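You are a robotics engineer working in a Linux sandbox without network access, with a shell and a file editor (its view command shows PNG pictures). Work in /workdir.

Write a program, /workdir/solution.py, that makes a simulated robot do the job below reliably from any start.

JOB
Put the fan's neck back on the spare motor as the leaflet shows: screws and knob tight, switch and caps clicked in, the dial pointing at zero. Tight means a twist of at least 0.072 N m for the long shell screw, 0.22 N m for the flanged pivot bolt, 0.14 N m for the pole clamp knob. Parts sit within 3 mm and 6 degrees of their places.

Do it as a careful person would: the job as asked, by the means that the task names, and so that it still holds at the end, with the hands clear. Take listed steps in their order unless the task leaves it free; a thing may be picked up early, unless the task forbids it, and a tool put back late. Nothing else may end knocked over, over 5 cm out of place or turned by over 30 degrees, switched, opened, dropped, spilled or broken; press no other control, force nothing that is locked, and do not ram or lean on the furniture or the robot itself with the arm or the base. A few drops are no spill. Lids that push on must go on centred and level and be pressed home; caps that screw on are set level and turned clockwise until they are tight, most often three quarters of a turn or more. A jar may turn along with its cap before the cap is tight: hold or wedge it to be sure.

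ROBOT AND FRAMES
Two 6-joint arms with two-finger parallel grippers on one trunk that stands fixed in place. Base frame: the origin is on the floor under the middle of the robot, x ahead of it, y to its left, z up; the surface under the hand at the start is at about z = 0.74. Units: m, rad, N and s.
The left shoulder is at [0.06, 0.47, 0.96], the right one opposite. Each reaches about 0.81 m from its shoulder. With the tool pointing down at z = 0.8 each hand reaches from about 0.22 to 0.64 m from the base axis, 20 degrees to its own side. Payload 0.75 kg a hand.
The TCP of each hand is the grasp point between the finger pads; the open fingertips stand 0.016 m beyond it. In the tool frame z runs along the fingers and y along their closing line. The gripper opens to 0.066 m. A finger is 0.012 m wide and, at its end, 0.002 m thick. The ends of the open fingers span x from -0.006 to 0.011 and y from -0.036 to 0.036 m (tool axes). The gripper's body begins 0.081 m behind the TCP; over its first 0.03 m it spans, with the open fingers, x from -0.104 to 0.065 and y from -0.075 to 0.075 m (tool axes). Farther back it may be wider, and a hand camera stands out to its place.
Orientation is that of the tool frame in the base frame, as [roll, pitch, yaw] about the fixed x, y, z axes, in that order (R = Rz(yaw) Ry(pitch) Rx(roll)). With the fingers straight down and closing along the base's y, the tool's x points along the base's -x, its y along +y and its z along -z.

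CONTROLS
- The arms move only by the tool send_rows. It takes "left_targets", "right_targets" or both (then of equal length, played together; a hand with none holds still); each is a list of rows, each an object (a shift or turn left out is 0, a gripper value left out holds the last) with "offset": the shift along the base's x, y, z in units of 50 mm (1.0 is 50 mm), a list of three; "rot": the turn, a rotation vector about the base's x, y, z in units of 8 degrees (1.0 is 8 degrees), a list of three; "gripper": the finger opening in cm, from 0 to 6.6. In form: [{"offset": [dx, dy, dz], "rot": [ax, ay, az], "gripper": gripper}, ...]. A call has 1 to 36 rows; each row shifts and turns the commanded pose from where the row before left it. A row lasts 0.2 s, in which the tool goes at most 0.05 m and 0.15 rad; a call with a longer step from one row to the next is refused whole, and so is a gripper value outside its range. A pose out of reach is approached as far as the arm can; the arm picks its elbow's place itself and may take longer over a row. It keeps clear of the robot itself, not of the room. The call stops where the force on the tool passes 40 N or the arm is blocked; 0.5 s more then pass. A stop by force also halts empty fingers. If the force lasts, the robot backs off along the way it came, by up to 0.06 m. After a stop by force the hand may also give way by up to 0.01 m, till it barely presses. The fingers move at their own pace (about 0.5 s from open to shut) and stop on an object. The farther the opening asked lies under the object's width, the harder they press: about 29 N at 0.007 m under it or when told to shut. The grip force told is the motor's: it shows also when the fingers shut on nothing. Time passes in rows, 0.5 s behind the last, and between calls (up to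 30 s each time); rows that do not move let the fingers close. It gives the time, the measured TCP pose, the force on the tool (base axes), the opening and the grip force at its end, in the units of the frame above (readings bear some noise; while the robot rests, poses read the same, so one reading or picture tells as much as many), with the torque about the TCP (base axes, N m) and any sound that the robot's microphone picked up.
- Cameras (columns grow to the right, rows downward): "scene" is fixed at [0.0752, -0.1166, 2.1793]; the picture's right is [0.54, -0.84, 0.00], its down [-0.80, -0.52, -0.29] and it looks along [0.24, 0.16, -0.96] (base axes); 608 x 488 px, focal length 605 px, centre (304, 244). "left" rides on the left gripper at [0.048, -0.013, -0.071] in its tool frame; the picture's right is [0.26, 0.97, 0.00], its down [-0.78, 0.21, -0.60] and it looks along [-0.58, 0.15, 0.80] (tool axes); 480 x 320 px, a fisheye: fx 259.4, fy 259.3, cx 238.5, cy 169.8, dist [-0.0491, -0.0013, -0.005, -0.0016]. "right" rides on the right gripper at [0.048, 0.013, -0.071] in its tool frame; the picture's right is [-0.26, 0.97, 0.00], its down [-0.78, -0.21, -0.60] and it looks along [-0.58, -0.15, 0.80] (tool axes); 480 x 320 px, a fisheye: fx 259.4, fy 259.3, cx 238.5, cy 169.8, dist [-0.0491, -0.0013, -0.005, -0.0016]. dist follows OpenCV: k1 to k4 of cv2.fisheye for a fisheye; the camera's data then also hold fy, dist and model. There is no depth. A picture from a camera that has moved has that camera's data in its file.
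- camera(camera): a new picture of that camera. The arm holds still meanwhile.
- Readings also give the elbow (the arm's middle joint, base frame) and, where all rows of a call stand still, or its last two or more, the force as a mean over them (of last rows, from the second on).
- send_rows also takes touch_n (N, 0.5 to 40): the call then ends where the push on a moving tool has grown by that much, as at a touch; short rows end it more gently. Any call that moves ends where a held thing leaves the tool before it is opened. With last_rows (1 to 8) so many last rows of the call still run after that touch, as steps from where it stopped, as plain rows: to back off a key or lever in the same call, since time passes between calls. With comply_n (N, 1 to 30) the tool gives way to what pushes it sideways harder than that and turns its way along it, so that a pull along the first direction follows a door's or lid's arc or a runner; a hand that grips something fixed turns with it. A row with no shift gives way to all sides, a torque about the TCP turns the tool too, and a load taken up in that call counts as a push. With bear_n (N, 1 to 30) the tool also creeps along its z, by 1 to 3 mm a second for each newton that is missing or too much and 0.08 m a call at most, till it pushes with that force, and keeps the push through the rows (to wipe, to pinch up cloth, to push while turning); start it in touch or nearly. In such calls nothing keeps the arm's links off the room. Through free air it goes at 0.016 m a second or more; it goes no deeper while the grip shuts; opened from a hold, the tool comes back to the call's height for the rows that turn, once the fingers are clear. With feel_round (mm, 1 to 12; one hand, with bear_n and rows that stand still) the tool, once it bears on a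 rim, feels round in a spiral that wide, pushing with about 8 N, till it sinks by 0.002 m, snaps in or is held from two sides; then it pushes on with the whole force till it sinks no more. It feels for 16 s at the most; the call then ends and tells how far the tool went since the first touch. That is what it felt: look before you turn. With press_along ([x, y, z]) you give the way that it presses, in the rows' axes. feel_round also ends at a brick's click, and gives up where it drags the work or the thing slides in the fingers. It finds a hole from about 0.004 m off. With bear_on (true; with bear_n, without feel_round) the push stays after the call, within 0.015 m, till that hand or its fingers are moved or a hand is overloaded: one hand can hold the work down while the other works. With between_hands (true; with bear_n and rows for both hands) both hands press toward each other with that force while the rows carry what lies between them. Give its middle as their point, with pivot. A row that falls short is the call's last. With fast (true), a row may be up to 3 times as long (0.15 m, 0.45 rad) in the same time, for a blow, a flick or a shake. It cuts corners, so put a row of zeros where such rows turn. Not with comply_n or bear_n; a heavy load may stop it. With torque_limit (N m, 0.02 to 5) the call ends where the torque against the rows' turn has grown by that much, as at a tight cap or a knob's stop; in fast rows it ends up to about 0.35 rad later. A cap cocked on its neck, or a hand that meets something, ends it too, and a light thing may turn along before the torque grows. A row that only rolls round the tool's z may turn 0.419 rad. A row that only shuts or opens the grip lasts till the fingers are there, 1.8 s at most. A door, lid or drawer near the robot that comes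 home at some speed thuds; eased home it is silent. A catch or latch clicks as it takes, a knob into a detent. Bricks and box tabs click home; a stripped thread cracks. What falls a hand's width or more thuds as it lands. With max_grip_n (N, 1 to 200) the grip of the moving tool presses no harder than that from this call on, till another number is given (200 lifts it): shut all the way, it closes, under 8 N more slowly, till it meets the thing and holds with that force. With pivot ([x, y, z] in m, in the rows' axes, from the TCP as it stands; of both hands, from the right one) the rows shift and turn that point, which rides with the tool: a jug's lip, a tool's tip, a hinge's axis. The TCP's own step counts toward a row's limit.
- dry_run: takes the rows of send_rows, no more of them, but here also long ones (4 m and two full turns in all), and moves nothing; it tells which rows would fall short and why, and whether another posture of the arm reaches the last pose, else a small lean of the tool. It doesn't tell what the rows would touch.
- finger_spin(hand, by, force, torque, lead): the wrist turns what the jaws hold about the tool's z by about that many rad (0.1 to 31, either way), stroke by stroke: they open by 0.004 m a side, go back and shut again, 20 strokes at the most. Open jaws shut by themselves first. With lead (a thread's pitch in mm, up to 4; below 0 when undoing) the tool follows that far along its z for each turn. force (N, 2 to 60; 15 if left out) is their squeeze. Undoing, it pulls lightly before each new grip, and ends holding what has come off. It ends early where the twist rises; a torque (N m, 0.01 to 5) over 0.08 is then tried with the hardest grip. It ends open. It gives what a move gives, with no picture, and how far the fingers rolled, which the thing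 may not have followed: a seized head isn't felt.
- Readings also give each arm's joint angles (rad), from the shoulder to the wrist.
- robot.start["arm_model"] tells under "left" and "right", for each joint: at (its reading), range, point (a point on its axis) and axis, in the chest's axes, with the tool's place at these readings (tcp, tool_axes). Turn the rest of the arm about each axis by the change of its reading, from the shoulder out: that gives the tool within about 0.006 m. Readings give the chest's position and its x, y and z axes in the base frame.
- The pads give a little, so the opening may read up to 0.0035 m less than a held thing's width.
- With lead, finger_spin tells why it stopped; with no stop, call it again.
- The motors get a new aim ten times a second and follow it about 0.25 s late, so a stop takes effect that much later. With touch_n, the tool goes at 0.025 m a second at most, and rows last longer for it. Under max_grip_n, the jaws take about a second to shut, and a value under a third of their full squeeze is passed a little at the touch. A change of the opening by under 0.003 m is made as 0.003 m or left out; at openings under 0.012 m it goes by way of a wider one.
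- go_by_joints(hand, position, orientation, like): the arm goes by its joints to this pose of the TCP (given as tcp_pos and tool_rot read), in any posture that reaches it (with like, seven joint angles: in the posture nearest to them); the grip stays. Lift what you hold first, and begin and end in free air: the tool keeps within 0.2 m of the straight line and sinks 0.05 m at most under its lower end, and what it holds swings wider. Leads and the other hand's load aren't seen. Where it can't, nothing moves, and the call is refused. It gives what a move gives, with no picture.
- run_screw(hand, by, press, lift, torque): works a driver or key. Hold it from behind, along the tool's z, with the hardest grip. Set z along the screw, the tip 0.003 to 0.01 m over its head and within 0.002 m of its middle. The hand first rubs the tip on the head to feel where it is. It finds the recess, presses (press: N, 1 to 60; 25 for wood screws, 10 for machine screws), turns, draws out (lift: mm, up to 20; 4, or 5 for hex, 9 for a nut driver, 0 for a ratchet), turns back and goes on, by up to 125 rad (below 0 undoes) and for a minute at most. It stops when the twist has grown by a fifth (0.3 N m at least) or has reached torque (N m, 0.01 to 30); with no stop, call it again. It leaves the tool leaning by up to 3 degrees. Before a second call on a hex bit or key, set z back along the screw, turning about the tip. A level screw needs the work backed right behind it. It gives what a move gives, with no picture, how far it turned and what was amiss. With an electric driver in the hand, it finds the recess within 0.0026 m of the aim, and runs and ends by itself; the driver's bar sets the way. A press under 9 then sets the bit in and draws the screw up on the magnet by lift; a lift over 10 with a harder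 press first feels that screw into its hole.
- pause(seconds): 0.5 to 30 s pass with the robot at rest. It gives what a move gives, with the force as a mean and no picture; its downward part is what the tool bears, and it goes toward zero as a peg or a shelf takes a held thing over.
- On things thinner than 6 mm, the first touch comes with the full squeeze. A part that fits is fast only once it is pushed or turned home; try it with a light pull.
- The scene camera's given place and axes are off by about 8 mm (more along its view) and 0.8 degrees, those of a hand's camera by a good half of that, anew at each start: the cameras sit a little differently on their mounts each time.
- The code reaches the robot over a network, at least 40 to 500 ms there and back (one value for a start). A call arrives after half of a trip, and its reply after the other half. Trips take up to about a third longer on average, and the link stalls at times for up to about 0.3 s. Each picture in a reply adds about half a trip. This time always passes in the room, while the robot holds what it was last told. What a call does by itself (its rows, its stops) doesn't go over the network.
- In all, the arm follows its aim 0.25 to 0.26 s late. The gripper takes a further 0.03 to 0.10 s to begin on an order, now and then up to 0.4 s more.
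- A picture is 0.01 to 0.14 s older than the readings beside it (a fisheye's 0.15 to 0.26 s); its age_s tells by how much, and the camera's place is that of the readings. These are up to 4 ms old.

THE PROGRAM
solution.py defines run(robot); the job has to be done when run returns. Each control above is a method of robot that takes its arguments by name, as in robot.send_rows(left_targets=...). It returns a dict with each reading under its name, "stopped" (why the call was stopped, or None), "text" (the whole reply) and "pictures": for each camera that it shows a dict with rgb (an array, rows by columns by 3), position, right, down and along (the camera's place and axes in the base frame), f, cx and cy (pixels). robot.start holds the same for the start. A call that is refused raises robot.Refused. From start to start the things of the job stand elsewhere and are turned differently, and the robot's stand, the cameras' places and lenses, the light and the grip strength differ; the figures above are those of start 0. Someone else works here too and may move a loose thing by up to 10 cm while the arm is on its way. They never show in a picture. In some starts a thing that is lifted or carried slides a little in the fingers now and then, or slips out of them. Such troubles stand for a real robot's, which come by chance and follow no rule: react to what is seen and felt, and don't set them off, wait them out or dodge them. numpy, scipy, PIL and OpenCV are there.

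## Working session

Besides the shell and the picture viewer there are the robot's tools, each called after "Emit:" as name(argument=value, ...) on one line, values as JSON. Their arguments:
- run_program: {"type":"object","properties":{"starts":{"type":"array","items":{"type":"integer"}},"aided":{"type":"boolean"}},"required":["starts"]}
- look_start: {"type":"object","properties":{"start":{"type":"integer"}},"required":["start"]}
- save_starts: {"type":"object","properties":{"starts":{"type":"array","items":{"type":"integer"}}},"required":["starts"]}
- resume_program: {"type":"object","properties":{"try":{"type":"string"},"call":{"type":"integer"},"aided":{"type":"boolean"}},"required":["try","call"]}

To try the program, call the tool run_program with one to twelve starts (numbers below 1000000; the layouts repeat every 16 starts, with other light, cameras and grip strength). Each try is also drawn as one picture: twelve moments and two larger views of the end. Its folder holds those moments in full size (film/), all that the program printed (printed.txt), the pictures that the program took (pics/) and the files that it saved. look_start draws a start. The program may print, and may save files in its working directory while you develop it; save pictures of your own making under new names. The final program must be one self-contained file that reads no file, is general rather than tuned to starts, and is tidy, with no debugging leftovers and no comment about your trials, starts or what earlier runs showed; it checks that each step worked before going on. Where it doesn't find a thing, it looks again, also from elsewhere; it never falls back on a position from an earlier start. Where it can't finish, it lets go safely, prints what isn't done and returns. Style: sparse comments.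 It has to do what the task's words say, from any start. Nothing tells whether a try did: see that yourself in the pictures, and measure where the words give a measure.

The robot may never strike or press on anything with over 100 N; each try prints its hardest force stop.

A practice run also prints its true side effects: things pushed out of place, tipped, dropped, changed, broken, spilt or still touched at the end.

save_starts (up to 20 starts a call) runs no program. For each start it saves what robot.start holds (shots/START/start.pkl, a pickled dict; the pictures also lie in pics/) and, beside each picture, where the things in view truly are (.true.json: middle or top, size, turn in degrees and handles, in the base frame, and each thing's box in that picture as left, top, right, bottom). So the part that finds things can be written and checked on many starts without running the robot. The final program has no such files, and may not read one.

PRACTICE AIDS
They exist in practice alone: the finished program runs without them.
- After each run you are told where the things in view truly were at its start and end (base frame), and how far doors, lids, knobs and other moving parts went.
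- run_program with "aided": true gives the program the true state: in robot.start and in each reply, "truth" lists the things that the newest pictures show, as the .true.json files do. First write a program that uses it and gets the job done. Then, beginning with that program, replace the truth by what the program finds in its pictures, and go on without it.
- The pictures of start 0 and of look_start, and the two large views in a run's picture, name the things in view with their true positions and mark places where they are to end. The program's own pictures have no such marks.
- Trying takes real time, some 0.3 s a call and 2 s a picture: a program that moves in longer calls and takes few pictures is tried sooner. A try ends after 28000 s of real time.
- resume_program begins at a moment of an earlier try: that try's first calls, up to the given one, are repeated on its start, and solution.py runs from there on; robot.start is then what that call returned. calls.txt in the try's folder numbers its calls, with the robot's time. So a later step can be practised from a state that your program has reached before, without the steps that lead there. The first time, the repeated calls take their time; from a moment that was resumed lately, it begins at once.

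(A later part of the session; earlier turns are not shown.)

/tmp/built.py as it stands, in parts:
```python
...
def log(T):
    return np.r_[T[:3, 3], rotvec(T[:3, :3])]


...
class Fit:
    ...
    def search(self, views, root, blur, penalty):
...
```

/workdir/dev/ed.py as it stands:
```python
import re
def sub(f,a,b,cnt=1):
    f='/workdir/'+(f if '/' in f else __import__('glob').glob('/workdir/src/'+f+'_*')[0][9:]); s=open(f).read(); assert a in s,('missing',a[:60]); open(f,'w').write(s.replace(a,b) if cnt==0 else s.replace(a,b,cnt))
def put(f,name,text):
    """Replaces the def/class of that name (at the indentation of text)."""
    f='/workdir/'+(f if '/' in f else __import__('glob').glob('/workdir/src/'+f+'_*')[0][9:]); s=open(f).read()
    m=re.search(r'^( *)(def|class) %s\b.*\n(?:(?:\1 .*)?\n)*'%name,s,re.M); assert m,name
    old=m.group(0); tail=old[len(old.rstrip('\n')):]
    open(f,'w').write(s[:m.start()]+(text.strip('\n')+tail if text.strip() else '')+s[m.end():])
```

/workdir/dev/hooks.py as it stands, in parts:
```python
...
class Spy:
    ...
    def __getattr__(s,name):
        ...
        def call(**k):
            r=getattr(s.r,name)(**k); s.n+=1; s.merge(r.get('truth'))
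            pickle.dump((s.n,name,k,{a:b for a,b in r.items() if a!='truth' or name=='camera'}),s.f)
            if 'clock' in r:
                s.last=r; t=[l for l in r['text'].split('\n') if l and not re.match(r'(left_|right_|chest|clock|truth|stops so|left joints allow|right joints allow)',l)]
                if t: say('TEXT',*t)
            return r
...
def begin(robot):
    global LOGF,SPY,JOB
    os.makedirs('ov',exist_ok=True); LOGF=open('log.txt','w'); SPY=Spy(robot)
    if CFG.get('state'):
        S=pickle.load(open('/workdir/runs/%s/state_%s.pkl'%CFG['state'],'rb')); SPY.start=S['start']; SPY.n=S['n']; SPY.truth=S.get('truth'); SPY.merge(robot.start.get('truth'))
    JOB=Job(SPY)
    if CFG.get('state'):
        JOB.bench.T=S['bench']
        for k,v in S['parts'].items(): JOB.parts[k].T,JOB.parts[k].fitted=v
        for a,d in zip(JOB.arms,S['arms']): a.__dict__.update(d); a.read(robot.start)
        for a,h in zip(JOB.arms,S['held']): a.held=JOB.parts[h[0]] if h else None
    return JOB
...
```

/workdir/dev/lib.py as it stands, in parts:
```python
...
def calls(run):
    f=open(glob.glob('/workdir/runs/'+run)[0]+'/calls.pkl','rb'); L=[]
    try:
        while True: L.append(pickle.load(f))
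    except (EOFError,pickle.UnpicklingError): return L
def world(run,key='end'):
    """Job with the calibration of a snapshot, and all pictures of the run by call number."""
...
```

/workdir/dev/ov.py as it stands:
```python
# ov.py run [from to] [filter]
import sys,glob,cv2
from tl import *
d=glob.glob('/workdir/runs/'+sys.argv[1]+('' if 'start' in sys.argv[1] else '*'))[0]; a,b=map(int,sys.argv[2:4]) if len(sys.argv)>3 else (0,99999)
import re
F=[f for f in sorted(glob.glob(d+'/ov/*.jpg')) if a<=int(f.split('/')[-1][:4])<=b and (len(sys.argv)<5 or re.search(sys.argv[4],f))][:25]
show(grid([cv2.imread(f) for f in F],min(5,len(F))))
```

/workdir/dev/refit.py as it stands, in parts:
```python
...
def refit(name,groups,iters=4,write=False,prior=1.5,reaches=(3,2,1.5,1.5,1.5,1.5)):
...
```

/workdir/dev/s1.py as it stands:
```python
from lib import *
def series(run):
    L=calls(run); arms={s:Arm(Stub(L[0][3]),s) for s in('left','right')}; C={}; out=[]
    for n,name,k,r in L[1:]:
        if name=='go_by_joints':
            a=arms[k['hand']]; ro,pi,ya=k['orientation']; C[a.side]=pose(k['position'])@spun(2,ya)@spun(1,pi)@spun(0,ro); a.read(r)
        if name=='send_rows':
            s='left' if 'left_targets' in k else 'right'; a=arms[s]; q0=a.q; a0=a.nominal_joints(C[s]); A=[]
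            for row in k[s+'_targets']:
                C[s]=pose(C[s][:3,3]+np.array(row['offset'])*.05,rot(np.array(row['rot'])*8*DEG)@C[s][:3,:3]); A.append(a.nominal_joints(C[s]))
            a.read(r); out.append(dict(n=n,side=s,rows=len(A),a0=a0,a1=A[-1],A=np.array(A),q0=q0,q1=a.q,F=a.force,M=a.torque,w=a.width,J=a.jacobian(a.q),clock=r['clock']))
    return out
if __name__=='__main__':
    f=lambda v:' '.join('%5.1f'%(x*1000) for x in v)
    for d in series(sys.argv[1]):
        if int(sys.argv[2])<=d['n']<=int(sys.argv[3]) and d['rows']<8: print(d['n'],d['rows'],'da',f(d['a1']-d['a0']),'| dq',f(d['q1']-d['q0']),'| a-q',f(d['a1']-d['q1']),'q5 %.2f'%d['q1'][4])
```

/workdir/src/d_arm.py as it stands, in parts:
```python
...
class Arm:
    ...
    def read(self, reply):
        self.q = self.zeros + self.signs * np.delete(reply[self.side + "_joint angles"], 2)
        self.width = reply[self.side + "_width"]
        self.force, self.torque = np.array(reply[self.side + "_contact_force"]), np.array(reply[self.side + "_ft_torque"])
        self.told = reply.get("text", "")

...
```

Emit:
run_program(starts=[1,17], aided=true)

```text
start 1: the program ran to its end; ended at 100 s after 54 calls; force stops 0; side effects: none; picture: runs/010_start1/film.png
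truly, at the start (base frame, m): toothed tilt ring middle [0.448, -0.105, 0.744], turned -165.0 degrees; lower neck shell middle [0.401, 0.296, 0.757], turned -85.0 degrees; black capacitor middle [0.558, 0.041, 0.755], turned 132.0 degrees; orange terminal block middle [0.471, 0.212, 0.752], turned 23.0 degrees; black pole sleeve middle [0.307, 0.102, 0.756], turned -17.0 degrees; upper neck shell middle [0.347, 0.461, 0.758], turned 145.0 degrees; red fibre washer middle [0.292, -0.098, 0.742], turned -89.0 degrees; rotary speed switch middle [0.479, -0.04, 0.771], turned -48.0 degrees; long shell screw middle [0.555, -0.042, 0.766], turned -90.0 degrees; long shell screw middle [0.555, -0.07, 0.766], turned -90.0 degrees; flanged pivot bolt middle [0.35, -0.188, 0.747], turned -29.0 degrees; grey pivot cap middle [0.451, -0.181, 0.747], turned 91.0 degrees; pointer dial middle [0.366, -0.121, 0.751], turned -176.0 degrees; rubber cord bush middle [0.457, 0.024, 0.749], turned -122.0 degrees; pole clamp knob middle [0.592, -0.212, 0.753], turned -6.0 degrees; yellow cross screwdriver middle [0.519, -0.225, 0.848], turned 83.0 degrees
truly, at the end (base frame, m): toothed tilt ring middle [0.257, 0.092, 0.744], turned -135.0 degrees; lower neck shell middle [0.401, 0.296, 0.757], turned -85.0 degrees; black capacitor middle [0.558, 0.041, 0.755], turned 132.0 degrees; black pole sleeve middle [0.307, 0.102, 0.756], turned -17.0 degrees; upper neck shell middle [0.347, 0.461, 0.758], turned 145.0 degrees; red fibre washer middle [0.292, -0.098, 0.742], turned -89.0 degrees; rotary speed switch middle [0.479, -0.04, 0.771], turned -48.0 degrees; long shell screw middle [0.555, -0.042, 0.766], turned -90.0 degrees; flanged pivot bolt middle [0.35, -0.188, 0.747],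 turned -29.0 degrees; grey pivot cap middle [0.451, -0.181, 0.747], turned 91.0 degrees; pointer dial middle [0.366, -0.121, 0.751], turned -176.0 degrees; rubber cord bush middle [0.457, 0.024, 0.749], turned -122.0 degrees; pole clamp knob middle [0.592, -0.212, 0.753], turned -6.0 degrees; new propeller middle [0.368, -0.616, 0.757], turned -40.0 degrees; yellow cross screwdriver middle [0.519, -0.225, 0.848], turned 83.0 degrees; black guard pin middle [0.391, -0.81, 0.876], turned -90.0 degrees
start)
    ~~~~~~~~~^^^^^^^^^^^^^^^^^^^^^^^^
  File "solution.py", line 1190, in take
    raise Trouble(f"the {part.name} isn't in the fingers")
<run_path>.Trouble: the tilt ring isn't in the fingers

start 17: the program ran to its end; ended at 623 s after 462 calls; force stops 0; side effects: neck long screw1 is still touched; picture: runs/010_start17/film.png
truly, at the start (base frame, m): toothed tilt ring middle [0.448, -0.105, 0.744], turned -165.0 degrees; lower neck shell middle [0.401, 0.296, 0.757], turned -85.0 degrees; black capacitor middle [0.558, 0.041, 0.755], turned 132.0 degrees; orange terminal block middle [0.471, 0.212, 0.752], turned 23.0 degrees; black pole sleeve middle [0.307, 0.102, 0.756], turned -17.0 degrees; upper neck shell middle [0.347, 0.461, 0.758], turned 145.0 degrees; red fibre washer middle [0.292, -0.098, 0.742], turned -89.0 degrees; rotary speed switch middle [0.479, -0.04, 0.771], turned -48.0 degrees; long shell screw middle [0.555, -0.07, 0.766], turned -90.0 degrees; flanged pivot bolt middle [0.35, -0.188, 0.747], turned -29.0 degrees; grey pivot cap middle [0.451, -0.181, 0.747], turned 92.0 degrees; pointer dial middle [0.366, -0.121, 0.751], turned -176.0 degrees; rubber cord bush middle [0.457, 0.025, 0.749], turned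 -122.0 degrees; pole clamp knob middle [0.592, -0.212, 0.753], turned -6.0 degrees; yellow cross screwdriver middle [0.519, -0.225, 0.848], turned 83.0 degrees; leaflet middle [0.663, 0.468, 0.873], turned -89.0 degrees
truly, at the end (base frame, m): lower neck shell middle [0.429, 0.128, 0.803], turned -89.0 degrees; black capacitor middle [0.412, 0.129, 0.811], turned -89.0 degrees; orange terminal block middle [0.465, 0.129, 0.808], turned 91.0 degrees; black pole sleeve middle [0.36, 0.128, 0.815], turned -89.0 degrees; upper neck shell middle [0.407, 0.183, 0.795], turned -170.0 degrees; red fibre washer middle [0.292, -0.098, 0.742], turned -89.0 degrees; rotary speed switch middle [0.438, 0.128, 0.827], turned 1.0 degrees; long shell screw middle [0.555, -0.07, 0.766], turned -90.0 degrees; flanged pivot bolt middle [0.35, -0.188, 0.747], turned -29.0 degrees; grey pivot cap middle [0.451, -0.181, 0.747], turned 92.0 degrees; pointer dial middle [0.366, -0.121, 0.751], turned -176.0 degrees; rubber cord bush middle [0.457, 0.025, 0.749], turned -122.0 degrees; pole clamp knob middle [0.592, -0.212, 0.753], turned -6.0 degrees; new propeller middle [0.368, -0.616, 0.757], turned -40.0 degrees; yellow cross screwdriver middle [0.519, -0.225, 0.848], turned 83.0 degrees; leaflet middle [0.663, 0.468, 0.873], turned -89.0 degrees
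```

```bash
cd /workdir/dev && cut -c1-200 ../runs/010_start1/log.txt | sed -n '12,23p'; echo; grep -v "grasp \|refine\|route\|finger\|calib\|yaw s" ../runs/010_start17/log.txt | sed 's/ rot [^ ]*//' | cut -c1-260 | sed -n '5,200p'
```

```text
25 62s refine tilt ring n 275 score 0.51 moved 0.7,0.4,-0.1 -0.1,0.2,-0.0 est-true 0.7,0.4,-0.1 tilt 0/0 yaw -165/-165.0
27 64s settled 0.5,-0.3,4.7 rot 0.2,-0.3,-0.3 F 1.2,2.1,3.3 w 53.0 z 22.5
   s 1.6,0.8,0.4 Fz4;29 66s gripped 1.9,1.1,0.4 rot 0.3,-0.4,-0.3 F 2.0,1.4,5.1 w 35.7 z 18.2
31 68s grasp tilt ring n 234 score 0.54 moved 0.2,-0.3,-0.6 -0.5,1.7,0.0 est-true 0.1,-0.0,-0.2 tilt 2/1 yaw 45/-164.0
34 73s settled 0.5,1.4,5.2 rot 0.8,-0.4,-0.3 F 0.8,0.8,4.0 w 35.7 z 24.4
   s 1.3,2.4,3.7 Fz3;   s 1.3,2.2,2.1 Fz4;   s 1.1,1.9,2.1 Fz4;   s 1.1,1.9,2.1 Fz4;   s 1.0,1.5,1.6 Fz5;   s 1.0,1.5,1.6 Fz7;   s 1.1,1.9,1.1 Fz9;45 82s refine tilt ring n 272 score 0.52 moved 0.3,-1
45 82s route ring left True 0.02
48 93s refine tilt ring n 272 score 0.08 moved 4.5,0.6,0.0 -0.0,-0.0,0.0 est-true 12.9,-80.5,0.0 tilt 0/0 yaw 75/-136.0
50 95s settled 0.1,0.2,3.2 rot 0.0,-0.1,-0.0 F -1.8,3.3,4.5 w 53.0 z 21.2
   s 0.4,-1.9,-0.4 Fz5;52 97s gripped -2.3,-1.0,-2.0 rot 0.1,0.2,-0.4 F -3.8,6.8,7.4 w 0.0 z 16.0
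54 100s Traceback (most recent call last):
  File "solution.py", line 1390, in run

7 17s TEXT head pan, tilt: [0.339, 0.969]
9 24s TEXT head pan, tilt: [0.339, 0.969]
11 30s TEXT head pan, tilt: [0.339, 0.969]
13 33s TEXT head pan, tilt: [0.339, 0.969]
14 36s TEXT head pan, tilt: [0.339, 0.969]
16 40s TEXT head pan, tilt: [0.339, 0.969]
18 46s TEXT head pan, tilt: [0.339, 0.969]
20 54s TEXT head pan, tilt: [0.339, 0.969]
22 59s TEXT head pan, tilt: [0.339, 0.969]
23 59s yaw bolt 0.41
23 59s yaw knob 0.43
23 59s STEP ring real 42 cpu 5
24 66s TEXT head pan, tilt: [0.339, 0.969]
26 68s TEXT head pan, tilt: [0.339, 0.969]
27 69s TEXT head pan, tilt: [0.339, 0.969]
28 70s TEXT head pan, tilt: [0.339, 0.969]
29 71s TEXT head pan, tilt: [0.339, 0.969]
29 71s settled -0.7,-0.2,2.7 F -3.9,-3.0,-1.2 w 53.0 z 20.5
30 72s TEXT head pan, tilt: [0.339, 0.969]
   s -0.1,-0.2,-0.0 Fz3;31 74s TEXT head pan, tilt: [0.339, 0.969]
31 74s gripped -0.4,-0.5,-1.1 F -6.3,-5.1,3.9 w 35.8 z 16.8
32 76s TEXT head pan, tilt: [0.339, 0.969]
34 79s TEXT head pan, tilt: [0.339, 0.969]
35 80s TEXT head pan, tilt: [0.339, 0.969]
36 82s TEXT head pan, tilt: [0.339, 0.969]
36 82s settled 0.6,1.3,6.3 F 0.0,-2.8,4.6 w 35.8 z 23.6
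37 83s TEXT head pan, tilt: [0.339, 0.969]
   s 1.8,1.0,3.2 Fz4;38 84s TEXT head pan, tilt: [0.339, 0.969]
   s 1.7,0.6,1.2 Fz6;39 84s TEXT head pan, tilt: [0.339, 0.969]
   s 1.2,2.1,1.7 Fz7;40 86s TEXT head pan, tilt: [0.339, 0.969]
   s 1.0,1.8,1.2 Fz7;41 86s TEXT head pan, tilt: [0.339, 0.969]
   s 1.1,2.0,1.2 Fz8;42 88s TEXT head pan, tilt: [0.339, 0.969]
43 89s TEXT head pan, tilt: [0.339, 0.969]
44 90s TEXT head pan, tilt: [0.339, 0.969]
46 96s TEXT head pan, tilt: [0.339, 0.969]
47 101s TEXT head pan, tilt: [0.339, 0.969]
49 103s TEXT head pan, tilt: [0.339, 0.969]
50 104s TEXT head pan, tilt: [0.339, 0.969]
50 104s settled -0.2,0.2,1.0 F -4.3,7.4,3.6 w 53.0 z 18.9
51 105s TEXT head pan, tilt: [0.339, 0.969]
   s -0.1,-0.9,0.8 Fz5;52 106s TEXT head pan, tilt: [0.339, 0.969]
   s -0.0,-1.1,0.8 Fz5;53 107s TEXT head pan, tilt: [0.339, 0.969]
   s -0.0,-1.1,0.8 Fz4;54 108s TEXT head pan, tilt: [0.339, 0.969]
   s 1.2,-1.2,-0.3 Fz4;55 110s TEXT head pan, tilt: [0.339, 0.969]
55 110s gripped 1.1,-0.9,-0.8 F -6.2,13.6,3.9 w 36.8 z 17.1
56 112s TEXT head pan, tilt: [0.339, 0.969]
58 115s TEXT head pan, tilt: [0.339, 0.969]
60 117s TEXT head pan, tilt: [0.339, 0.969]
61 119s TEXT head pan, tilt: [0.339, 0.969]
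62 120s TEXT head pan, tilt: [0.339, 0.969]
63 121s TEXT head pan, tilt: [0.339, 0.969]
64 122s TEXT head pan, tilt: [0.339, 0.969]
65 123s TEXT head pan, tilt: [0.339, 0.969]
66 124s TEXT head pan, tilt: [0.339, 0.969]
67 125s TEXT head pan, tilt: [0.339, 0.969]
68 126s TEXT head pan, tilt: [0.339, 0.969]
69 126s TEXT head pan, tilt: [0.339, 0.969]
70 128s TEXT head pan, tilt: [0.339, 0.969]
70 128s settled 0.5,0.7,-2.8 F -6.6,5.2,-0.7 w 36.8 z 93.3
71 128s held est-true 0.9,1.2,-0.6 tilt 0/1 yaw -15/-90.0
72 129s TEXT head pan, tilt: [0.339, 0.969]
   s 0.3,-0.2,15.3 Fz5;73 131s TEXT head pan, tilt: [0.339, 0.969]
   s -0.3,-0.7,12.1 Fz7;74 132s TEXT head pan, tilt: [0.339, 0.969]
   s 0.5,-0.4,12.1 Fz8;75 134s TEXT head pan, tilt: [0.339, 0.969]
   s 0.3,-0.2,11.3 Fz7;76 135s TEXT head pan, tilt: [0.339, 0.969]
   s 0.6,-0.5,11.0 Fz12;76 135s inserted 0.5,0.6,9.5 F 5.5,-5.1,11.6 w 36.8 z 84.2
77 135s held est-true 1.5,0.7,-0.7 tilt 0/1 yaw -14/-89.0
78 137s TEXT head pan, tilt: [0.339, 0.969]
79 139s TEXT head pan, tilt: [0.339, 0.969]
80 141s TEXT head pan, tilt: [0.339, 0.969]
81 141s STEP lower real 106 cpu 7
82 144s TEXT head pan, tilt: [0.339, 0.969]
84 146s TEXT head pan, tilt: [0.339, 0.969]
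85 148s TEXT head pan, tilt: [0.339, 0.969]
85 148s settled 0.7,0.4,6.1 F 2.9,-1.6,5.8 w 54.8 z 46.7
86 149s TEXT head pan, tilt: [0.339, 0.969]
   s 2.0,-0.4,4.4 Fz6;87 150s TEXT head pan, tilt: [0.339, 0.969]
   s 2.4,-0.6,3.7 Fz5;88 151s TEXT head pan, tilt: [0.339, 0.969]
   s 2.1,-0.9,2.4 Fz5;89 152s TEXT head pan, tilt: [0.339, 0.969]
   s 1.3,-0.4,2.0 Fz3;90 153s TEXT head pan, tilt: [0.339, 0.969]
   s 0.8,-0.1,1.0 Fz5;91 154s TEXT head pan, tilt: [0.339, 0.969]
   s 0.8,-0.1,1.0 Fz4;92 155s TEXT head pan, tilt: [0.339, 0.969]
   s 0.1,0.3,0.3 Fz4;93 157s TEXT head pan, tilt: [0.339, 0.969]
93 157s gripped -1.2,0.9,-0.4 F -5.6,4.0,3.9 w 38.0 z 40.2
94 159s TEXT head pan, tilt: [0.339, 0.969]
96 162s TEXT head pan, tilt: [0.339, 0.969]
98 164s TEXT head pan, tilt: [0.339, 0.969]
99 165s TEXT head pan, tilt: [0.339, 0.969]
99 165s settled 0.0,-0.0,1.7 F -0.5,0.2,3.8 w 38.0 z 101.7
100 165s held est-true 0.8,0.6,0.4 tilt 0/0 yaw 0/-90.0
101 167s TEXT head pan, tilt: [0.339, 0.969]
   s -0.6,0.6,0.7 Fz4;102 168s TEXT head pan, tilt: [0.339, 0.969]
   s -0.4,0.5,0.3 Fz4;103 169s TEXT head pan, tilt: [0.339, 0.969]
   s 0.4,0.2,8.2 Fz4;104 170s TEXT head pan, tilt: [0.339, 0.969]
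   s -0.1,-0.9,4.4 Fz5;105 172s TEXT head pan, tilt: [0.339, 0.969]
   s -0.1,0.1,2.0 Fz1;106 173s TEXT head pan, tilt: [0.339, 0.969]
   s -0.1,-0.4,2.1 Fz2;107 174s TEXT head pan, tilt: [0.339, 0.969]
   s 0.0,-0.5,1.1 Fz4;108 175s TEXT head pan, tilt: [0.339, 0.969]
   s 0.9,-1.3,2.0 Fz5;109 176s TEXT head pan, tilt: [0.339, 0.969]
   s 1.3,-0.8,2.2 Fz6;110 176s TEXT head pan, tilt: [0.339, 0.969]
   s 1.4,-0.6,2.3 Fz5;111 178s TEXT head pan, tilt: [0.339, 0.969]
   s 1.4,-0.6,2.3 Fz8;112 178s TEXT head pan, tilt: [0.339, 0.969]
   s 1.4,-0.4,2.3 Fz8;113 180s TEXT head pan, tilt: [0.339, 0.969]
   s 1.6,-0.5,1.8 Fz7;114 180s TEXT head pan, tilt: [0.339, 0.969]
   s 1.6,-0.5,1.8 Fz10;114 180s inserted 1.1,-0.0,0.3 F -8.0,7.9,9.9 w 38.0 z 86.5
115 180s held est-true 0.6,0.7,-0.5 tilt 0/0 yaw 0/-90.0
116 183s TEXT head pan, tilt: [0.339, 0.969]
117 184s TEXT head pan, tilt: [0.339, 0.969]
118 186s TEXT head pan, tilt: [0.339, 0.969]
119 186s STEP switch real 142 cpu 8
120 190s TEXT head pan, tilt: [0.339, 0.969]
122 192s TEXT head pan, tilt: [0.339, 0.969]
123 193s TEXT head pan, tilt: [0.339, 0.969]
124 195s TEXT head pan, tilt: [0.339, 0.969]
124 195s settled -0.1,-0.2,2.0 F 12.3,-15.1,-2.6 w 43.0 z 33.3
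125 196s TEXT head pan, tilt: [0.339, 0.969]
   s 0.3,-0.6,0.7 Fz4;126 197s TEXT head pan, tilt: [0.339, 0.969]
   s 0.3,-0.6,0.7 Fz4;127 198s TEXT head pan, tilt: [0.339, 0.969]
   s -1.2,0.9,-3.5 Fz4;128 200s TEXT head pan, tilt: [0.339, 0.969]
128 200s gripped -0.9,-0.1,-3.1 F 4.0,-4.4,1.9 w 26.8 z 28.3
129 202s TEXT head pan, tilt: [0.339, 0.969]
131 206s TEXT head pan, tilt: [0.339, 0.969]
133 208s TEXT head pan, tilt: [0.339, 0.969]
134 209s TEXT head pan, tilt: [0.339, 0.969]
135 210s TEXT head pan, tilt: [0.339, 0.969]
136 211s TEXT head pan, tilt: [0.339, 0.969]
137 212s TEXT head pan, tilt: [0.339, 0.969]
138 213s TEXT head pan, tilt: [0.339, 0.969]
139 214s TEXT head pan, tilt: [0.339, 0.969]
140 215s TEXT head pan, tilt: [0.339, 0.969]
141 216s TEXT head pan, tilt: [0.339, 0.969]
142 217s TEXT head pan, tilt: [0.339, 0.969]
142 217s settled -0.2,-0.4,3.0 F 2.1,-1.9,-4.6 w 26.8 z 90.8
143 217s held est-true -0.5,-0.1,-0.4 tilt 1/2 yaw 0/0.0
144 219s TEXT head pan, tilt: [0.339, 0.969]
   s 0.3,-0.1,4.1 Fz4;145 220s TEXT head pan, tilt: [0.339, 0.969]
   s -0.5,-0.2,2.8 Fz2;146 221s TEXT head pan, tilt: [0.339, 0.969]
   s -0.5,-0.2,2.8 Fz4;147 222s TEXT head pan, tilt: [0.339, 0.969]
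   s -0.8,0.1,2.5 Fz4;148 223s TEXT head pan, tilt: [0.339, 0.969]
   s -0.8,-0.1,1.6 Fz5;149 224s TEXT head pan, tilt: [0.339, 0.969]
   s -0.7,0.0,0.2 Fz4;150 225s TEXT head pan, tilt: [0.339, 0.969]
   s -0.2,0.2,3.2 Fz5;151 226s TEXT head pan, tilt: [0.339, 0.969]
   s 0.1,-0.4,3.3 Fz7;152 227s TEXT head pan, tilt: [0.339, 0.969]
   s 0.7,0.4,3.3 Fz7;153 228s TEXT head pan, tilt: [0.339, 0.969]
   s 0.6,0.1,2.9 Fz8;154 229s TEXT head pan, tilt: [0.339, 0.969]
   s 0.7,0.2,2.9 Fz8;154 229s inserted -0.0,0.2,1.4 F -5.8,6.1,8.2 w 26.8 z 84.2
155 229s held est-true 0.3,0.0,0.0 tilt 1/2 yaw 0/0.0
156 231s TEXT head pan, tilt: [0.339, 0.969]
   p 84.2 Fz13;157 232s TEXT head pan, tilt: [0.339, 0.969] heard: snap
   p 82.9 Fz19;158 233s TEXT head pan, tilt: [0.339, 0.969]
   p 83.0 Fz25;159 234s TEXT head pan, tilt: [0.339, 0.969]
   p 83.0 Fz24;160 235s TEXT head pan, tilt: [0.339, 0.969]
   p 82.9 Fz27;161 236s TEXT head pan, tilt: [0.339, 0.969]
161 236s inserted -0.5,-0.1,0.2 F 2.1,-3.0,10.0 w 26.8 z 83.0
162 237s TEXT head pan, tilt: [0.339, 0.969]
163 239s TEXT head pan, tilt: [0.339, 0.969]
164 242s TEXT head pan, tilt: [0.339, 0.969]
165 242s STEP terminal real 186 cpu 9
166 246s TEXT head pan, tilt: [0.339, 0.969]
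168 249s TEXT head pan, tilt: [0.339, 0.969]
169 250s TEXT head pan, tilt: [0.339, 0.969]
170 252s TEXT head pan, tilt: [0.339, 0.969]
171 253s TEXT head pan, tilt: [0.339, 0.969]
172 254s TEXT head pan, tilt: [0.339, 0.969]
173 255s TEXT head pan, tilt: [0.339, 0.969]
174 256s TEXT head pan, tilt: [0.339, 0.969]
174 256s settled 0.1,-0.2,6.0 F -2.6,2.1,-2.3 w 47.8 z 35.4
175 257s TEXT head pan, tilt: [0.339, 0.969]
   s 2.3,-0.5,5.0 Fz4;176 258s TEXT head pan, tilt: [0.339, 0.969]
   s 2.7,-0.5,5.0 Fz5;177 259s TEXT head pan, tilt: [0.339, 0.969]
   s 2.7,-0.4,3.7 Fz6;178 260s TEXT head pan, tilt: [0.339, 0.969]
   s 0.8,0.6,1.1 Fz4;179 261s TEXT head pan, tilt: [0.339, 0.969]
   s 0.8,0.6,1.1 Fz4;180 262s TEXT head pan, tilt: [0.339, 0.969]
   s 0.5,0.8,0.1 Fz4;181 264s TEXT head pan, tilt: [0.339, 0.969]
181 264s gripped 0.7,0.7,0.1 F 0.7,0.6,5.1 w 30.8 z 29.5
182 266s TEXT head pan, tilt: [0.339, 0.969]
184 271s TEXT head pan, tilt: [0.339, 0.969]
186 273s TEXT head pan, tilt: [0.339, 0.969]
187 274s TEXT head pan, tilt: [0.339, 0.969]
187 274s settled 0.1,-0.1,2.9 F 0.8,-0.1,5.6 w 30.8 z 94.2
188 274s held est-true 0.4,0.1,-0.1 tilt 0/1 yaw -89/91.0
189 276s TEXT head pan, tilt: [0.339, 0.969]
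   s -0.1,-0.1,1.9 Fz4;190 277s TEXT head pan, tilt: [0.339, 0.969]
   s -0.7,-0.1,1.3 Fz3;191 278s TEXT head pan, tilt: [0.339, 0.969]
   s -0.7,-0.1,1.3 Fz4;192 279s TEXT head pan, tilt: [0.339, 0.969]
   s -0.7,-0.2,0.3 Fz6;193 280s TEXT head pan, tilt: [0.339, 0.969]
   s 0.4,1.0,2.4 Fz4;194 281s TEXT head pan, tilt: [0.339, 0.969]
   s 0.4,1.1,2.4 Fz5;195 282s TEXT head pan, tilt: [0.339, 0.969]
   s 0.1,1.2,1.3 Fz7;196 283s TEXT head pan, tilt: [0.339, 0.969]
   s 0.4,0.9,1.4 Fz7;197 284s TEXT head pan, tilt: [0.339, 0.969]
   s 0.4,0.9,0.9 Fz6;198 285s TEXT head pan, tilt: [0.339, 0.969]
   s 0.5,0.9,0.6 Fz9;198 285s inserted -0.2,0.7,-0.9 F -4.4,5.7,9.4 w 30.8 z 85.5
199 285s held est-true 0.5,0.5,-0.9 tilt 0/1 yaw -89/91.0
200 287s TEXT head pan, tilt: [0.339, 0.969]
201 289s TEXT head pan, tilt: [0.339, 0.969]
202 290s TEXT head pan, tilt: [0.339, 0.969]
```

```bash
cd /workdir/dev && sed -i 's/(left_|right_|chest|/(head pan|left_|right_|chest|/' hooks.py && cat > lg.py <<'E'
# lg.py run from to [exclude-regex]
import sys,re,glob
t=open(glob.glob('/workdir/runs/'+sys.argv[1])[0]+'/log.txt').read(); t=re.sub(r'\d+ \d+s TEXT head pan, tilt: \[[^\]]*\]\n','',t); t=re.sub(r'head pan, tilt: \[[^\]]*\]','',t)
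def num(a,end):
    if a.isdigit(): return int(a)
    m=re.search(r'(\d+) \d+s STEP '+a,t); return int(m.group(1)) if m else 99999
a,b=num(sys.argv[2],0),num(sys.argv[3],1); n=0; out=[]
for l in t.split('\n'):
    m=re.search(r'(\d+) \d+s ',l); n=int(m.group(1)) if m else n
    if a<=n<=b and not(len(sys.argv)>4 and re.search(sys.argv[4],l)):
        s=re.findall(r'   [sp] [^;]*;',l); l=re.sub(r'   [sp] [^;]*;','',l); l=re.sub(r' \d+s ',' ',l,count=1)
        out.append((('[%d]'%len(s)+''.join(x[2:] for x in s[-3:])+' ') if s and 'inserted' in l else '')+l[:170])
print('\n'.join(out[:70]))
E
python lg.py 010_start17 sleeve end 'route'; python ov.py 010_start17 290 999
```

```text
312 refine capacitor n 162 score 0.34 moved -0.2,-0.6,0.7 -1.7,-0.3,0.2 est-true -0.7,0.2,-0.0 tilt 2/0 yaw -91/-90.0
312 STEP sleeve real 332 cpu 12
314 refine pole sleeve n 220 score 0.61 moved -0.4,-0.1,-0.0 -0.1,0.0,-0.2 est-true 0.2,0.1,0.2 tilt 90/33 yaw 73/-17.0
325 settled -0.6,-0.6,8.6 rot -0.5,-1.6,-0.9 F 2.0,-4.8,-3.6 w 42.0 z 38.1
340 gripped -3.2,-3.1,1.1 rot 0.4,-1.1,-1.3 F -0.6,-1.9,7.2 w 31.2 z 30.6
342 grasp pole sleeve n 300 score 0.59 moved 0.2,0.7,0.5 -1.6,0.5,-0.3 est-true 0.2,-0.0,-0.1 tilt 92/32 yaw -111/-17.0
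344 grasp pole sleeve n 305 score 0.52 moved 0.0,0.0,0.0 0.0,-0.0,0.1 est-true 0.5,0.6,0.2 tilt 90/32 yaw 148/-91.0
344 refine lower shell n 383 score 0.62 moved 1.5,-0.2,0.1 0.2,0.0,0.3 est-true 0.7,0.3,-0.5 tilt 0/0 yaw -0/-90.0
355 settled 0.2,0.5,1.8 rot -1.4,2.3,-0.8 F -1.0,0.9,-3.3 w 31.0 z 107.3
356 held est-true 0.0,-0.1,0.2 tilt 92/33 yaw -152/-90.0
[7] s -0.3,-0.1,-1.5 Fz2; s 0.0,-0.7,2.5 Fz6; s 0.6,-0.1,0.3 Fz2; 363 inserted 0.3,-0.2,5.3 rot -1.1,2.9,-1.1 F -1.4,1.6,2.2 w 31.0 z 94.9
364 held est-true 0.9,-0.4,0.8 tilt 93/33 yaw -161/-90.0
368 refine pole sleeve n 280 score 0.55 moved -1.7,-0.7,2.2 0.0,0.8,0.0 est-true -1.1,-0.8,2.7 tilt 91/34 yaw 176/-90.0
368 STEP upper real 375 cpu 13
370 refine upper shell n 708 score 0.58 moved -0.3,0.0,-0.5 0.1,0.0,-0.5 est-true -0.3,0.0,-0.5 tilt 0/0 yaw -125/145.0
373 settled 0.3,0.6,6.3 rot 0.2,-0.4,-0.2 F -4.7,-0.2,-4.5 w 55.0 z 23.6
376 gripped 0.5,0.6,-0.5 rot 0.1,0.8,-0.4 F -4.8,-2.0,4.1 w 36.8 z 16.8
378 grasp upper shell n 499 score 0.19 moved -1.0,-1.2,0.0 -0.6,-2.5,1.0 est-true 0.6,1.9,15.6 tilt 3/21 yaw -125/144.0
380 grasp upper shell n 350 score 0.20 moved -1.2,-0.6,0.7 0.7,5.0,1.3 est-true 34.6,-38.2,35.3 tilt 6/74 yaw 1/-75.0
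380 refine lower shell n 370 score 0.34 moved 0.0,-0.2,0.0 0.0,0.1,0.8 est-true 1.8,3.1,-0.5 tilt 0/0 yaw 0/-89.0
391 settled 3.9,5.1,9.1 rot -9.4,8.1,0.2 F 0.3,2.1,-2.1 w 10.4 z 123.1
392 held est-true 42.1,-34.1,32.8 tilt 12/82 yaw -0/-81.0
[5] s 5.8,6.7,1.4 Fz4; s 5.8,6.7,1.4 Fz8; s 5.8,6.7,1.4 Fz8; 397 inserted 5.8,6.7,11.9 rot -9.1,9.3,0.5 F 1.1,3.1,8.2 w 10.4 z 114.1
398 held est-true 41.7,-34.3,30.2 tilt 13/82 yaw 0/-80.0
400 grasp upper shell n 347 score 0.13 moved -0.8,-0.4,-0.2 -0.9,2.1,3.2 est-true 40.4,-36.2,35.2 tilt 2/82 yaw 4/-83.0
400 refine lower shell n 367 score 0.24 moved 0.3,-0.2,0.1 -0.1,0.1,0.3 est-true 2.0,2.9,-0.4 tilt 0/0 yaw 1/-89.0
410 settled 3.1,4.4,5.4 rot -11.5,10.1,0.2 F -0.4,1.6,0.2 w 10.2 z 121.0
411 held est-true 41.4,-31.4,31.8 tilt 15/82 yaw -1/-82.0
[6] s 4.6,4.6,3.4 Fz8; s 4.8,5.8,0.0 Fz5; s 1.0,0.1,8.9 Fz9; 417 inserted 5.8,5.7,7.3 rot -11.5,10.9,0.5 F 0.9,-0.4,8.9 w 10.2 z 110.8
418 held est-true 41.3,-34.3,28.2 tilt 16/82 yaw -0/-81.0
422 refine upper shell n 619 score 0.22 moved 1.4,-2.0,0.2 -2.3,-1.0,0.6 est-true 5.0,-54.0,39.2 tilt 2/123 yaw 1/-170.0
422 STEP screw1 real 466 cpu 15
424 refine left shell screw n 74 score 0.44 moved -0.2,1.8,-0.0 -0.1,0.0,0.0 est-true -0.2,1.8,-0.1 tilt 0/0 yaw -0/-90.0
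427 settled -0.6,-0.2,3.7 rot -0.5,0.3,-0.1 F -7.2,9.3,1.0 w 24.0 z 61.5
429 gripped -1.2,-1.5,-0.8 rot -0.7,0.5,-0.3 F 6.2,-8.5,3.1 w 7.8 z 57.0
431 grasp left shell screw n 108 score 0.36 moved -0.1,0.0,0.3 -1.1,-0.1,0.0 est-true -2.0,1.8,0.6 tilt 1/3 yaw -30/-90.0
433 grasp left shell screw n 105 score 0.43 moved -0.0,-0.1,0.2 -0.8,-0.3,-0.0 est-true -2.8,-0.3,0.7 tilt 1/3 yaw 15/-45.0
433 refine upper shell n 231 score 0.10 moved -0.3,-0.4,-0.1 -0.1,0.1,-0.1 est-true 3.3,-52.4,39.0 tilt 0/123 yaw 0/-170.0
444 settled 0.3,-0.3,2.8 rot -0.9,0.7,-0.6 F 1.1,-1.8,-2.8 w 7.8 z 160.9
445 held est-true -2.6,-0.5,0.1 tilt 1/3 yaw 15/-46.0
[16] s 0.5,-0.1,1.2 Fz4; s 0.8,-0.1,1.4 Fz4; s 0.4,0.5,-1.0 Fz3; 461 inserted 0.2,1.1,-2.5 rot -0.5,1.1,-0.2 F -6.8,9.0,3.2 w 7.8 z 115.3
462 held est-true -114.9,237.3,58.5 tilt 1/0 yaw 15/-90.0
462 STEP end real 499 cpu 16
```

View /workdir/v/a.png

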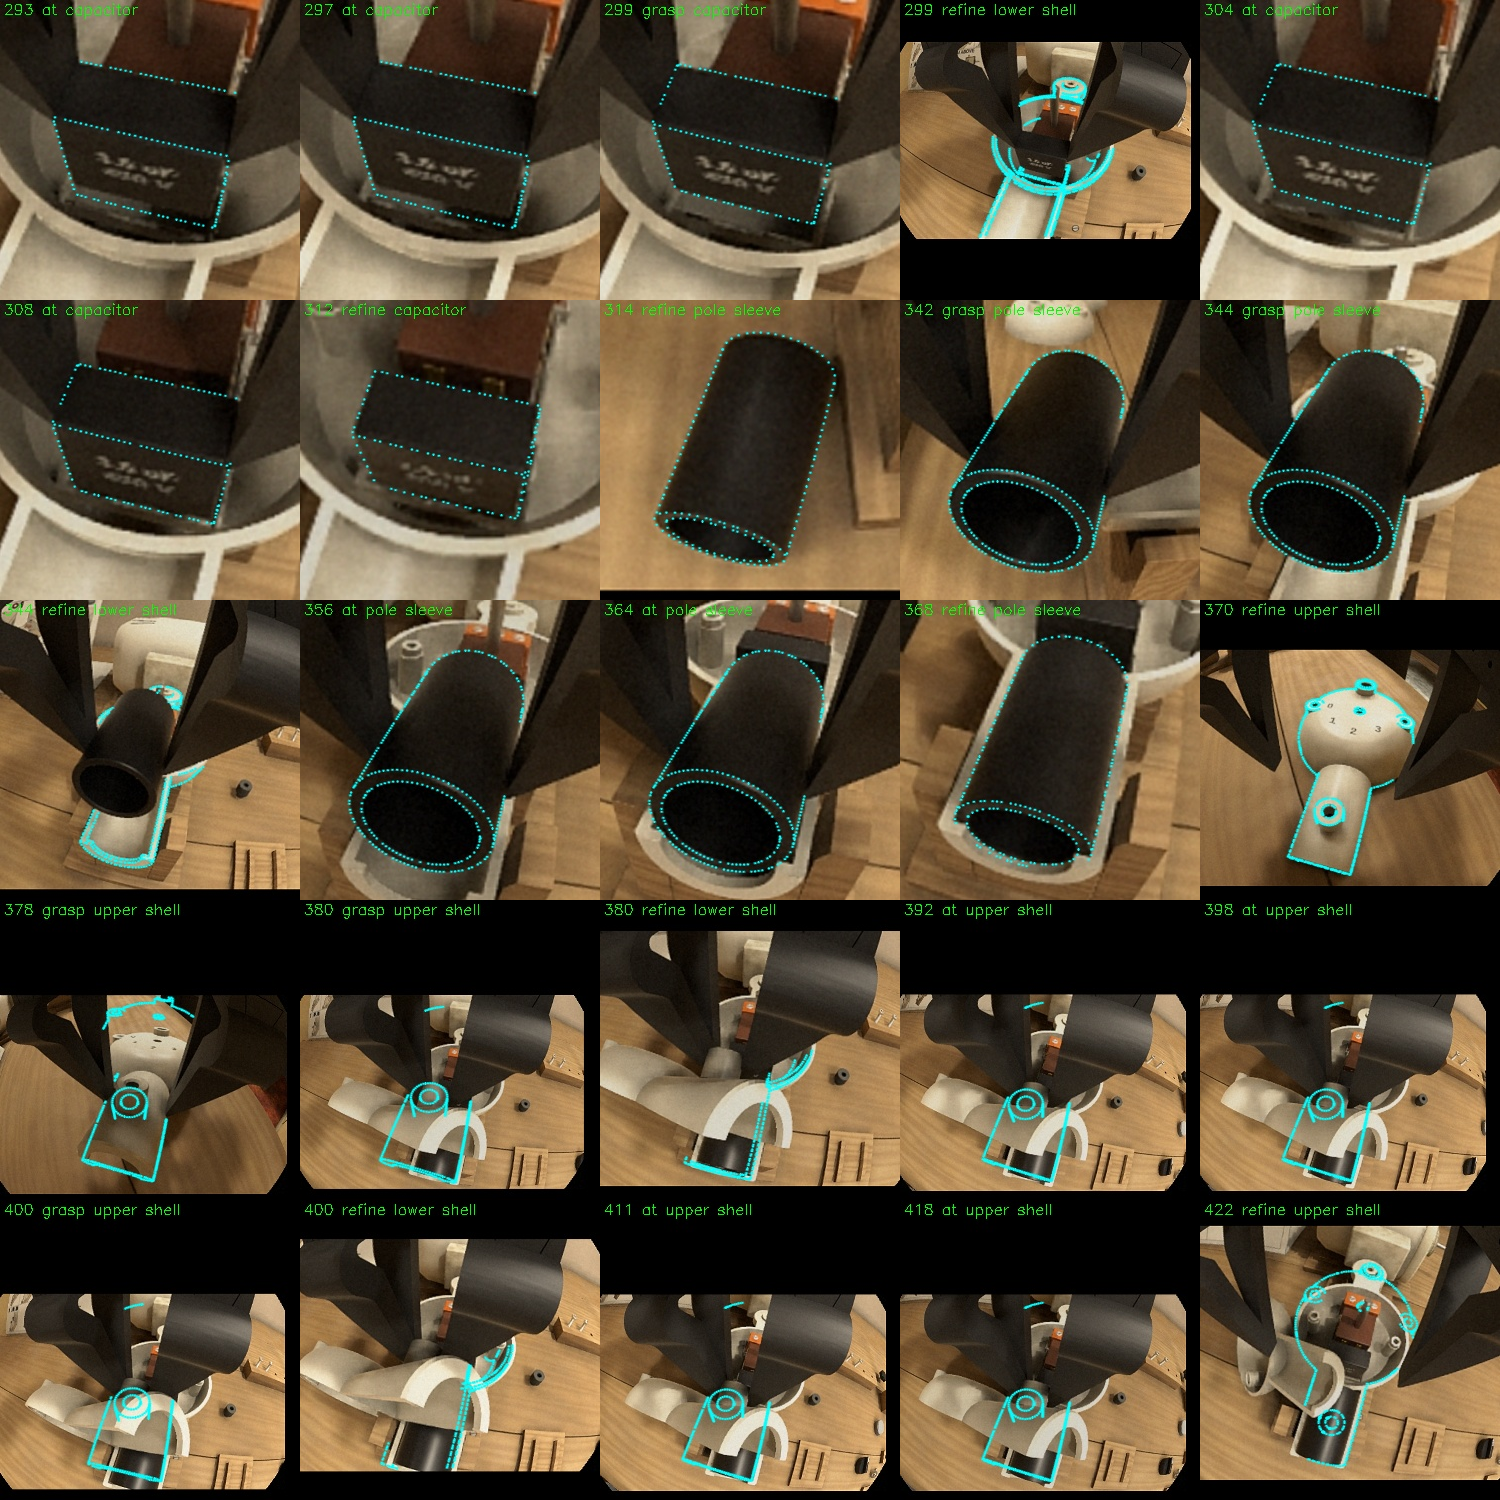

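```bash
cd /workdir/dev && export OMP_NUM_THREADS=1 OPENBLAS_NUM_THREADS=1
sed -i "s/' '.join('%5.1f'%(x\*1000) for x in v)/' '.join('%d'%round(x*1000) for x in v)/; s/,'q5 %.2f'%d\['q1'\]\[4\])/,'Fz %d'%d['F'][2])/" s1.py; python s1.py 010_start17 315 355;  python s1.py 010_start17 434 444; python s1.py 010_start17 60 70
```

```text
315 6 da -1 117 40 11 -166 -34 | dq -5 119 34 10 -164 -30 | a-q -4 -4 5 7 -2 -15 Fz 5
316 4 da 2 17 2 2 -16 -4 | dq -4 10 9 7 -27 -7 | a-q 2 2 -2 2 9 -12 Fz 5
317 3 da -4 -22 -2 10 4 -12 | dq -3 0 0 7 5 -12 | a-q 1 -20 -4 5 8 -12 Fz -2
318 1 da -3 0 0 7 2 9 | dq 0 0 0 0 1 7 | a-q -2 -20 -4 12 9 -10 Fz -4
319 3 da 0 0 0 2 2 -17 | dq -2 0 0 7 2 -5 | a-q 0 -20 -4 7 8 -22 Fz -1
320 1 da -2 0 0 3 -8 -5 | dq -2 0 0 0 0 -4 | a-q 0 -20 -4 10 1 -23 Fz -1
321 1 da -2 0 0 5 7 -5 | dq -1 0 0 6 0 -16 | a-q -1 -20 -4 9 7 -11 Fz -2
322 1 da -1 0 0 2 2 8 | dq 0 0 0 1 0 2 | a-q -2 -20 -4 10 9 -5 Fz -1
323 1 da 0 0 0 2 2 2 | dq 0 0 0 2 0 5 | a-q -2 -20 -4 10 11 -8 Fz -1
324 1 da 4 0 0 -8 2 5 | dq 1 0 0 -2 0 6 | a-q 0 -20 -4 3 12 -9 Fz -3
325 3 da 2 0 0 -2 2 -16 | dq 0 0 0 0 2 0 | a-q 2 -20 -4 1 12 -25 Fz -3
326 3 da 0 19 0 0 0 0 | dq -1 0 0 2 0 -6 | a-q 3 -1 -4 -1 12 -19 Fz 5
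327 1 da 0 2 0 0 0 0 | dq 0 0 0 0 0 -1 | a-q 3 1 -4 -1 12 -18 Fz 4
328 1 da 0 2 0 0 0 0 | dq -2 2 0 0 0 -6 | a-q 5 1 -4 -1 12 -12 Fz 6
329 1 da 0 2 0 0 0 0 | dq -2 4 0 0 3 7 | a-q 7 -2 -4 -1 9 -19 Fz 4
330 1 da 0 2 0 0 0 0 | dq 0 1 0 0 0 0 | a-q 7 -1 -4 -1 9 -19 Fz 4
331 1 da 0 2 0 0 0 0 | dq 0 0 -2 0 0 -1 | a-q 7 0 -2 -1 9 -18 Fz 5
332 1 da 0 2 0 0 0 0 | dq 0 2 0 0 0 0 | a-q 7 0 -2 -1 9 -18 Fz 5
333 1 da 0 2 0 0 0 0 | dq 0 0 0 0 0 0 | a-q 7 2 -2 -1 9 -18 Fz 5
334 1 da 0 2 0 0 0 0 | dq 0 0 0 0 -1 0 | a-q 7 3 -2 -1 10 -18 Fz 6
335 1 da 0 2 0 0 0 0 | dq -2 4 2 -2 -2 1 | a-q 9 1 -4 1 12 -19 Fz 6
336 1 da 0 2 0 0 0 0 | dq 0 1 -2 0 3 2 | a-q 9 1 -2 1 9 -21 Fz 5
337 1 da 0 2 0 0 0 0 | dq -1 4 0 0 0 0 | a-q 10 -1 -2 1 9 -21 Fz 5
338 1 da 0 2 0 0 0 0 | dq 0 0 0 0 0 0 | a-q 10 1 -2 1 9 -21 Fz 5
339 1 da 0 2 0 0 0 0 | dq 0 0 0 0 0 -2 | a-q 10 2 -2 1 9 -19 Fz 5
340 1 da 0 0 0 0 0 0 | dq 0 0 0 0 -1 4 | a-q 10 2 -2 1 10 -23 Fz 7
345 2 da -4 41 16 19 -60 -34 | dq 0 36 17 18 -60 -28 | a-q -9 -3 -2 9 -2 -14 Fz 4
346 3 da 0 15 7 7 -21 -10 | dq 0 19 2 7 -21 -7 | a-q -9 -6 3 9 -3 -17 Fz 5
347 3 da 6 -14 -9 -17 10 14 | dq 2 0 0 -9 7 3 | a-q -4 -20 -6 1 0 -6 Fz -3
348 1 da 2 0 0 -6 -7 3 | dq 5 0 0 -12 -3 13 | a-q -7 -20 -6 7 -4 -16 Fz -1
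349 3 da 5 0 0 -15 -2 13 | dq 5 0 0 -14 -5 12 | a-q -7 -20 -6 6 -1 -15 Fz -1
350 3 da 5 0 0 -15 3 12 | dq 3 0 -2 -10 -2 10 | a-q -5 -20 -4 2 4 -13 Fz -1
351 1 da 3 0 -2 -10 -2 10 | dq 2 0 0 -11 0 9 | a-q -4 -20 -6 3 2 -12 Fz -2
352 1 da -2 0 0 0 0 9 | dq 0 0 0 -2 0 12 | a-q -6 -20 -6 5 2 -15 Fz -2
353 1 da 4 0 0 -2 0 -2 | dq 2 0 0 0 0 -3 | a-q -4 -20 -6 3 2 -14 Fz -3
354 1 da 2 0 0 -10 0 11 | dq 3 0 0 -12 2 12 | a-q -5 -20 -6 5 0 -15 Fz -3
355 1 da -2 0 0 -2 -4 12 | dq 0 0 -1 -2 0 7 | a-q -7 -20 -5 5 -4 -10 Fz -3
434 1 da -1 18 -14 8 6 -11 | dq -1 18 -3 2 0 -5 | a-q -10 -4 -11 14 6 -18 Fz 0
435 3 da 0 15 20 12 -20 -22 | dq 0 15 5 15 -14 -23 | a-q -10 -4 3 11 0 -17 Fz 5
436 3 da 7 -19 -6 -17 -1 14 | dq 0 0 0 -9 -5 4 | a-q -2 -22 -3 3 4 -7 Fz -1
437 1 da 0 0 0 0 2 4 | dq 0 0 0 0 0 0 | a-q -2 -22 -3 3 6 -3 Fz -2
438 1 da 0 0 0 0 2 0 | dq 1 0 0 0 0 0 | a-q -3 -22 -3 3 8 -3 Fz -2
439 1 da 1 0 0 0 2 0 | dq 0 -1 0 -1 0 6 | a-q -2 -21 -3 4 9 -9 Fz -3
440 1 da 0 -1 0 -1 2 6 | dq 2 0 0 0 0 0 | a-q -4 -22 -3 3 11 -3 Fz -2
441 1 da -2 0 0 0 -12 0 | dq 0 0 2 0 -4 0 | a-q -6 -22 -5 3 3 -3 Fz -2
442 1 da 4 0 2 0 2 0 | dq 0 0 0 0 -5 0 | a-q -2 -22 -3 3 9 -3 Fz -1
443 1 da 0 0 0 0 2 0 | dq 2 0 0 -2 0 9 | a-q -4 -22 -3 5 11 -12 Fz -2
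444 1 da -2 0 0 -2 2 -8 | dq 0 0 0 -2 2 -5 | a-q -6 -22 -3 5 11 -15 Fz -2
60 3 da -5 25 67 -10 -92 1 | dq -9 24 51 -9 -85 -3 | a-q -3 -5 0 -3 -9 -4 Fz 4
61 3 da 5 8 12 6 -21 4 | dq 0 9 15 0 -21 0 | a-q 2 -6 -3 4 -9 0 Fz 4
62 1 da 2 -13 -4 -5 -3 -2 | dq 0 0 4 2 -9 0 | a-q 4 -19 -11 -3 -3 -2 Fz -2
63 1 da 2 0 4 2 0 0 | dq 2 0 2 0 -2 1 | a-q 3 -19 -9 -1 -1 -3 Fz 1
64 1 da -7 0 2 0 -2 1 | dq 0 -2 5 0 -1 -1 | a-q -4 -17 -12 -1 -2 -1 Fz 0
65 1 da -2 -2 5 0 -8 -1 | dq 0 0 0 0 0 -2 | a-q -6 -19 -7 -1 -10 0 Fz -1
66 1 da -2 0 0 0 -2 -2 | dq -2 0 -2 0 0 -2 | a-q -5 -19 -5 -1 -12 0 Fz -2
67 1 da 7 0 -2 0 -2 -2 | dq 2 0 2 -4 -11 4 | a-q 0 -19 -9 3 -2 -6 Fz 0
68 1 da -1 0 2 -4 9 4 | dq 2 0 7 0 0 0 | a-q -3 -19 -14 -1 7 -2 Fz -3
69 1 da -2 0 7 0 -9 0 | dq 0 0 0 0 0 0 | a-q -5 -19 -7 -1 -3 -2 Fz -1
70 1 da -2 0 0 0 0 0 | dq 0 0 0 0 0 0 | a-q -6 -19 -7 -1 -3 -2 Fz 0
```

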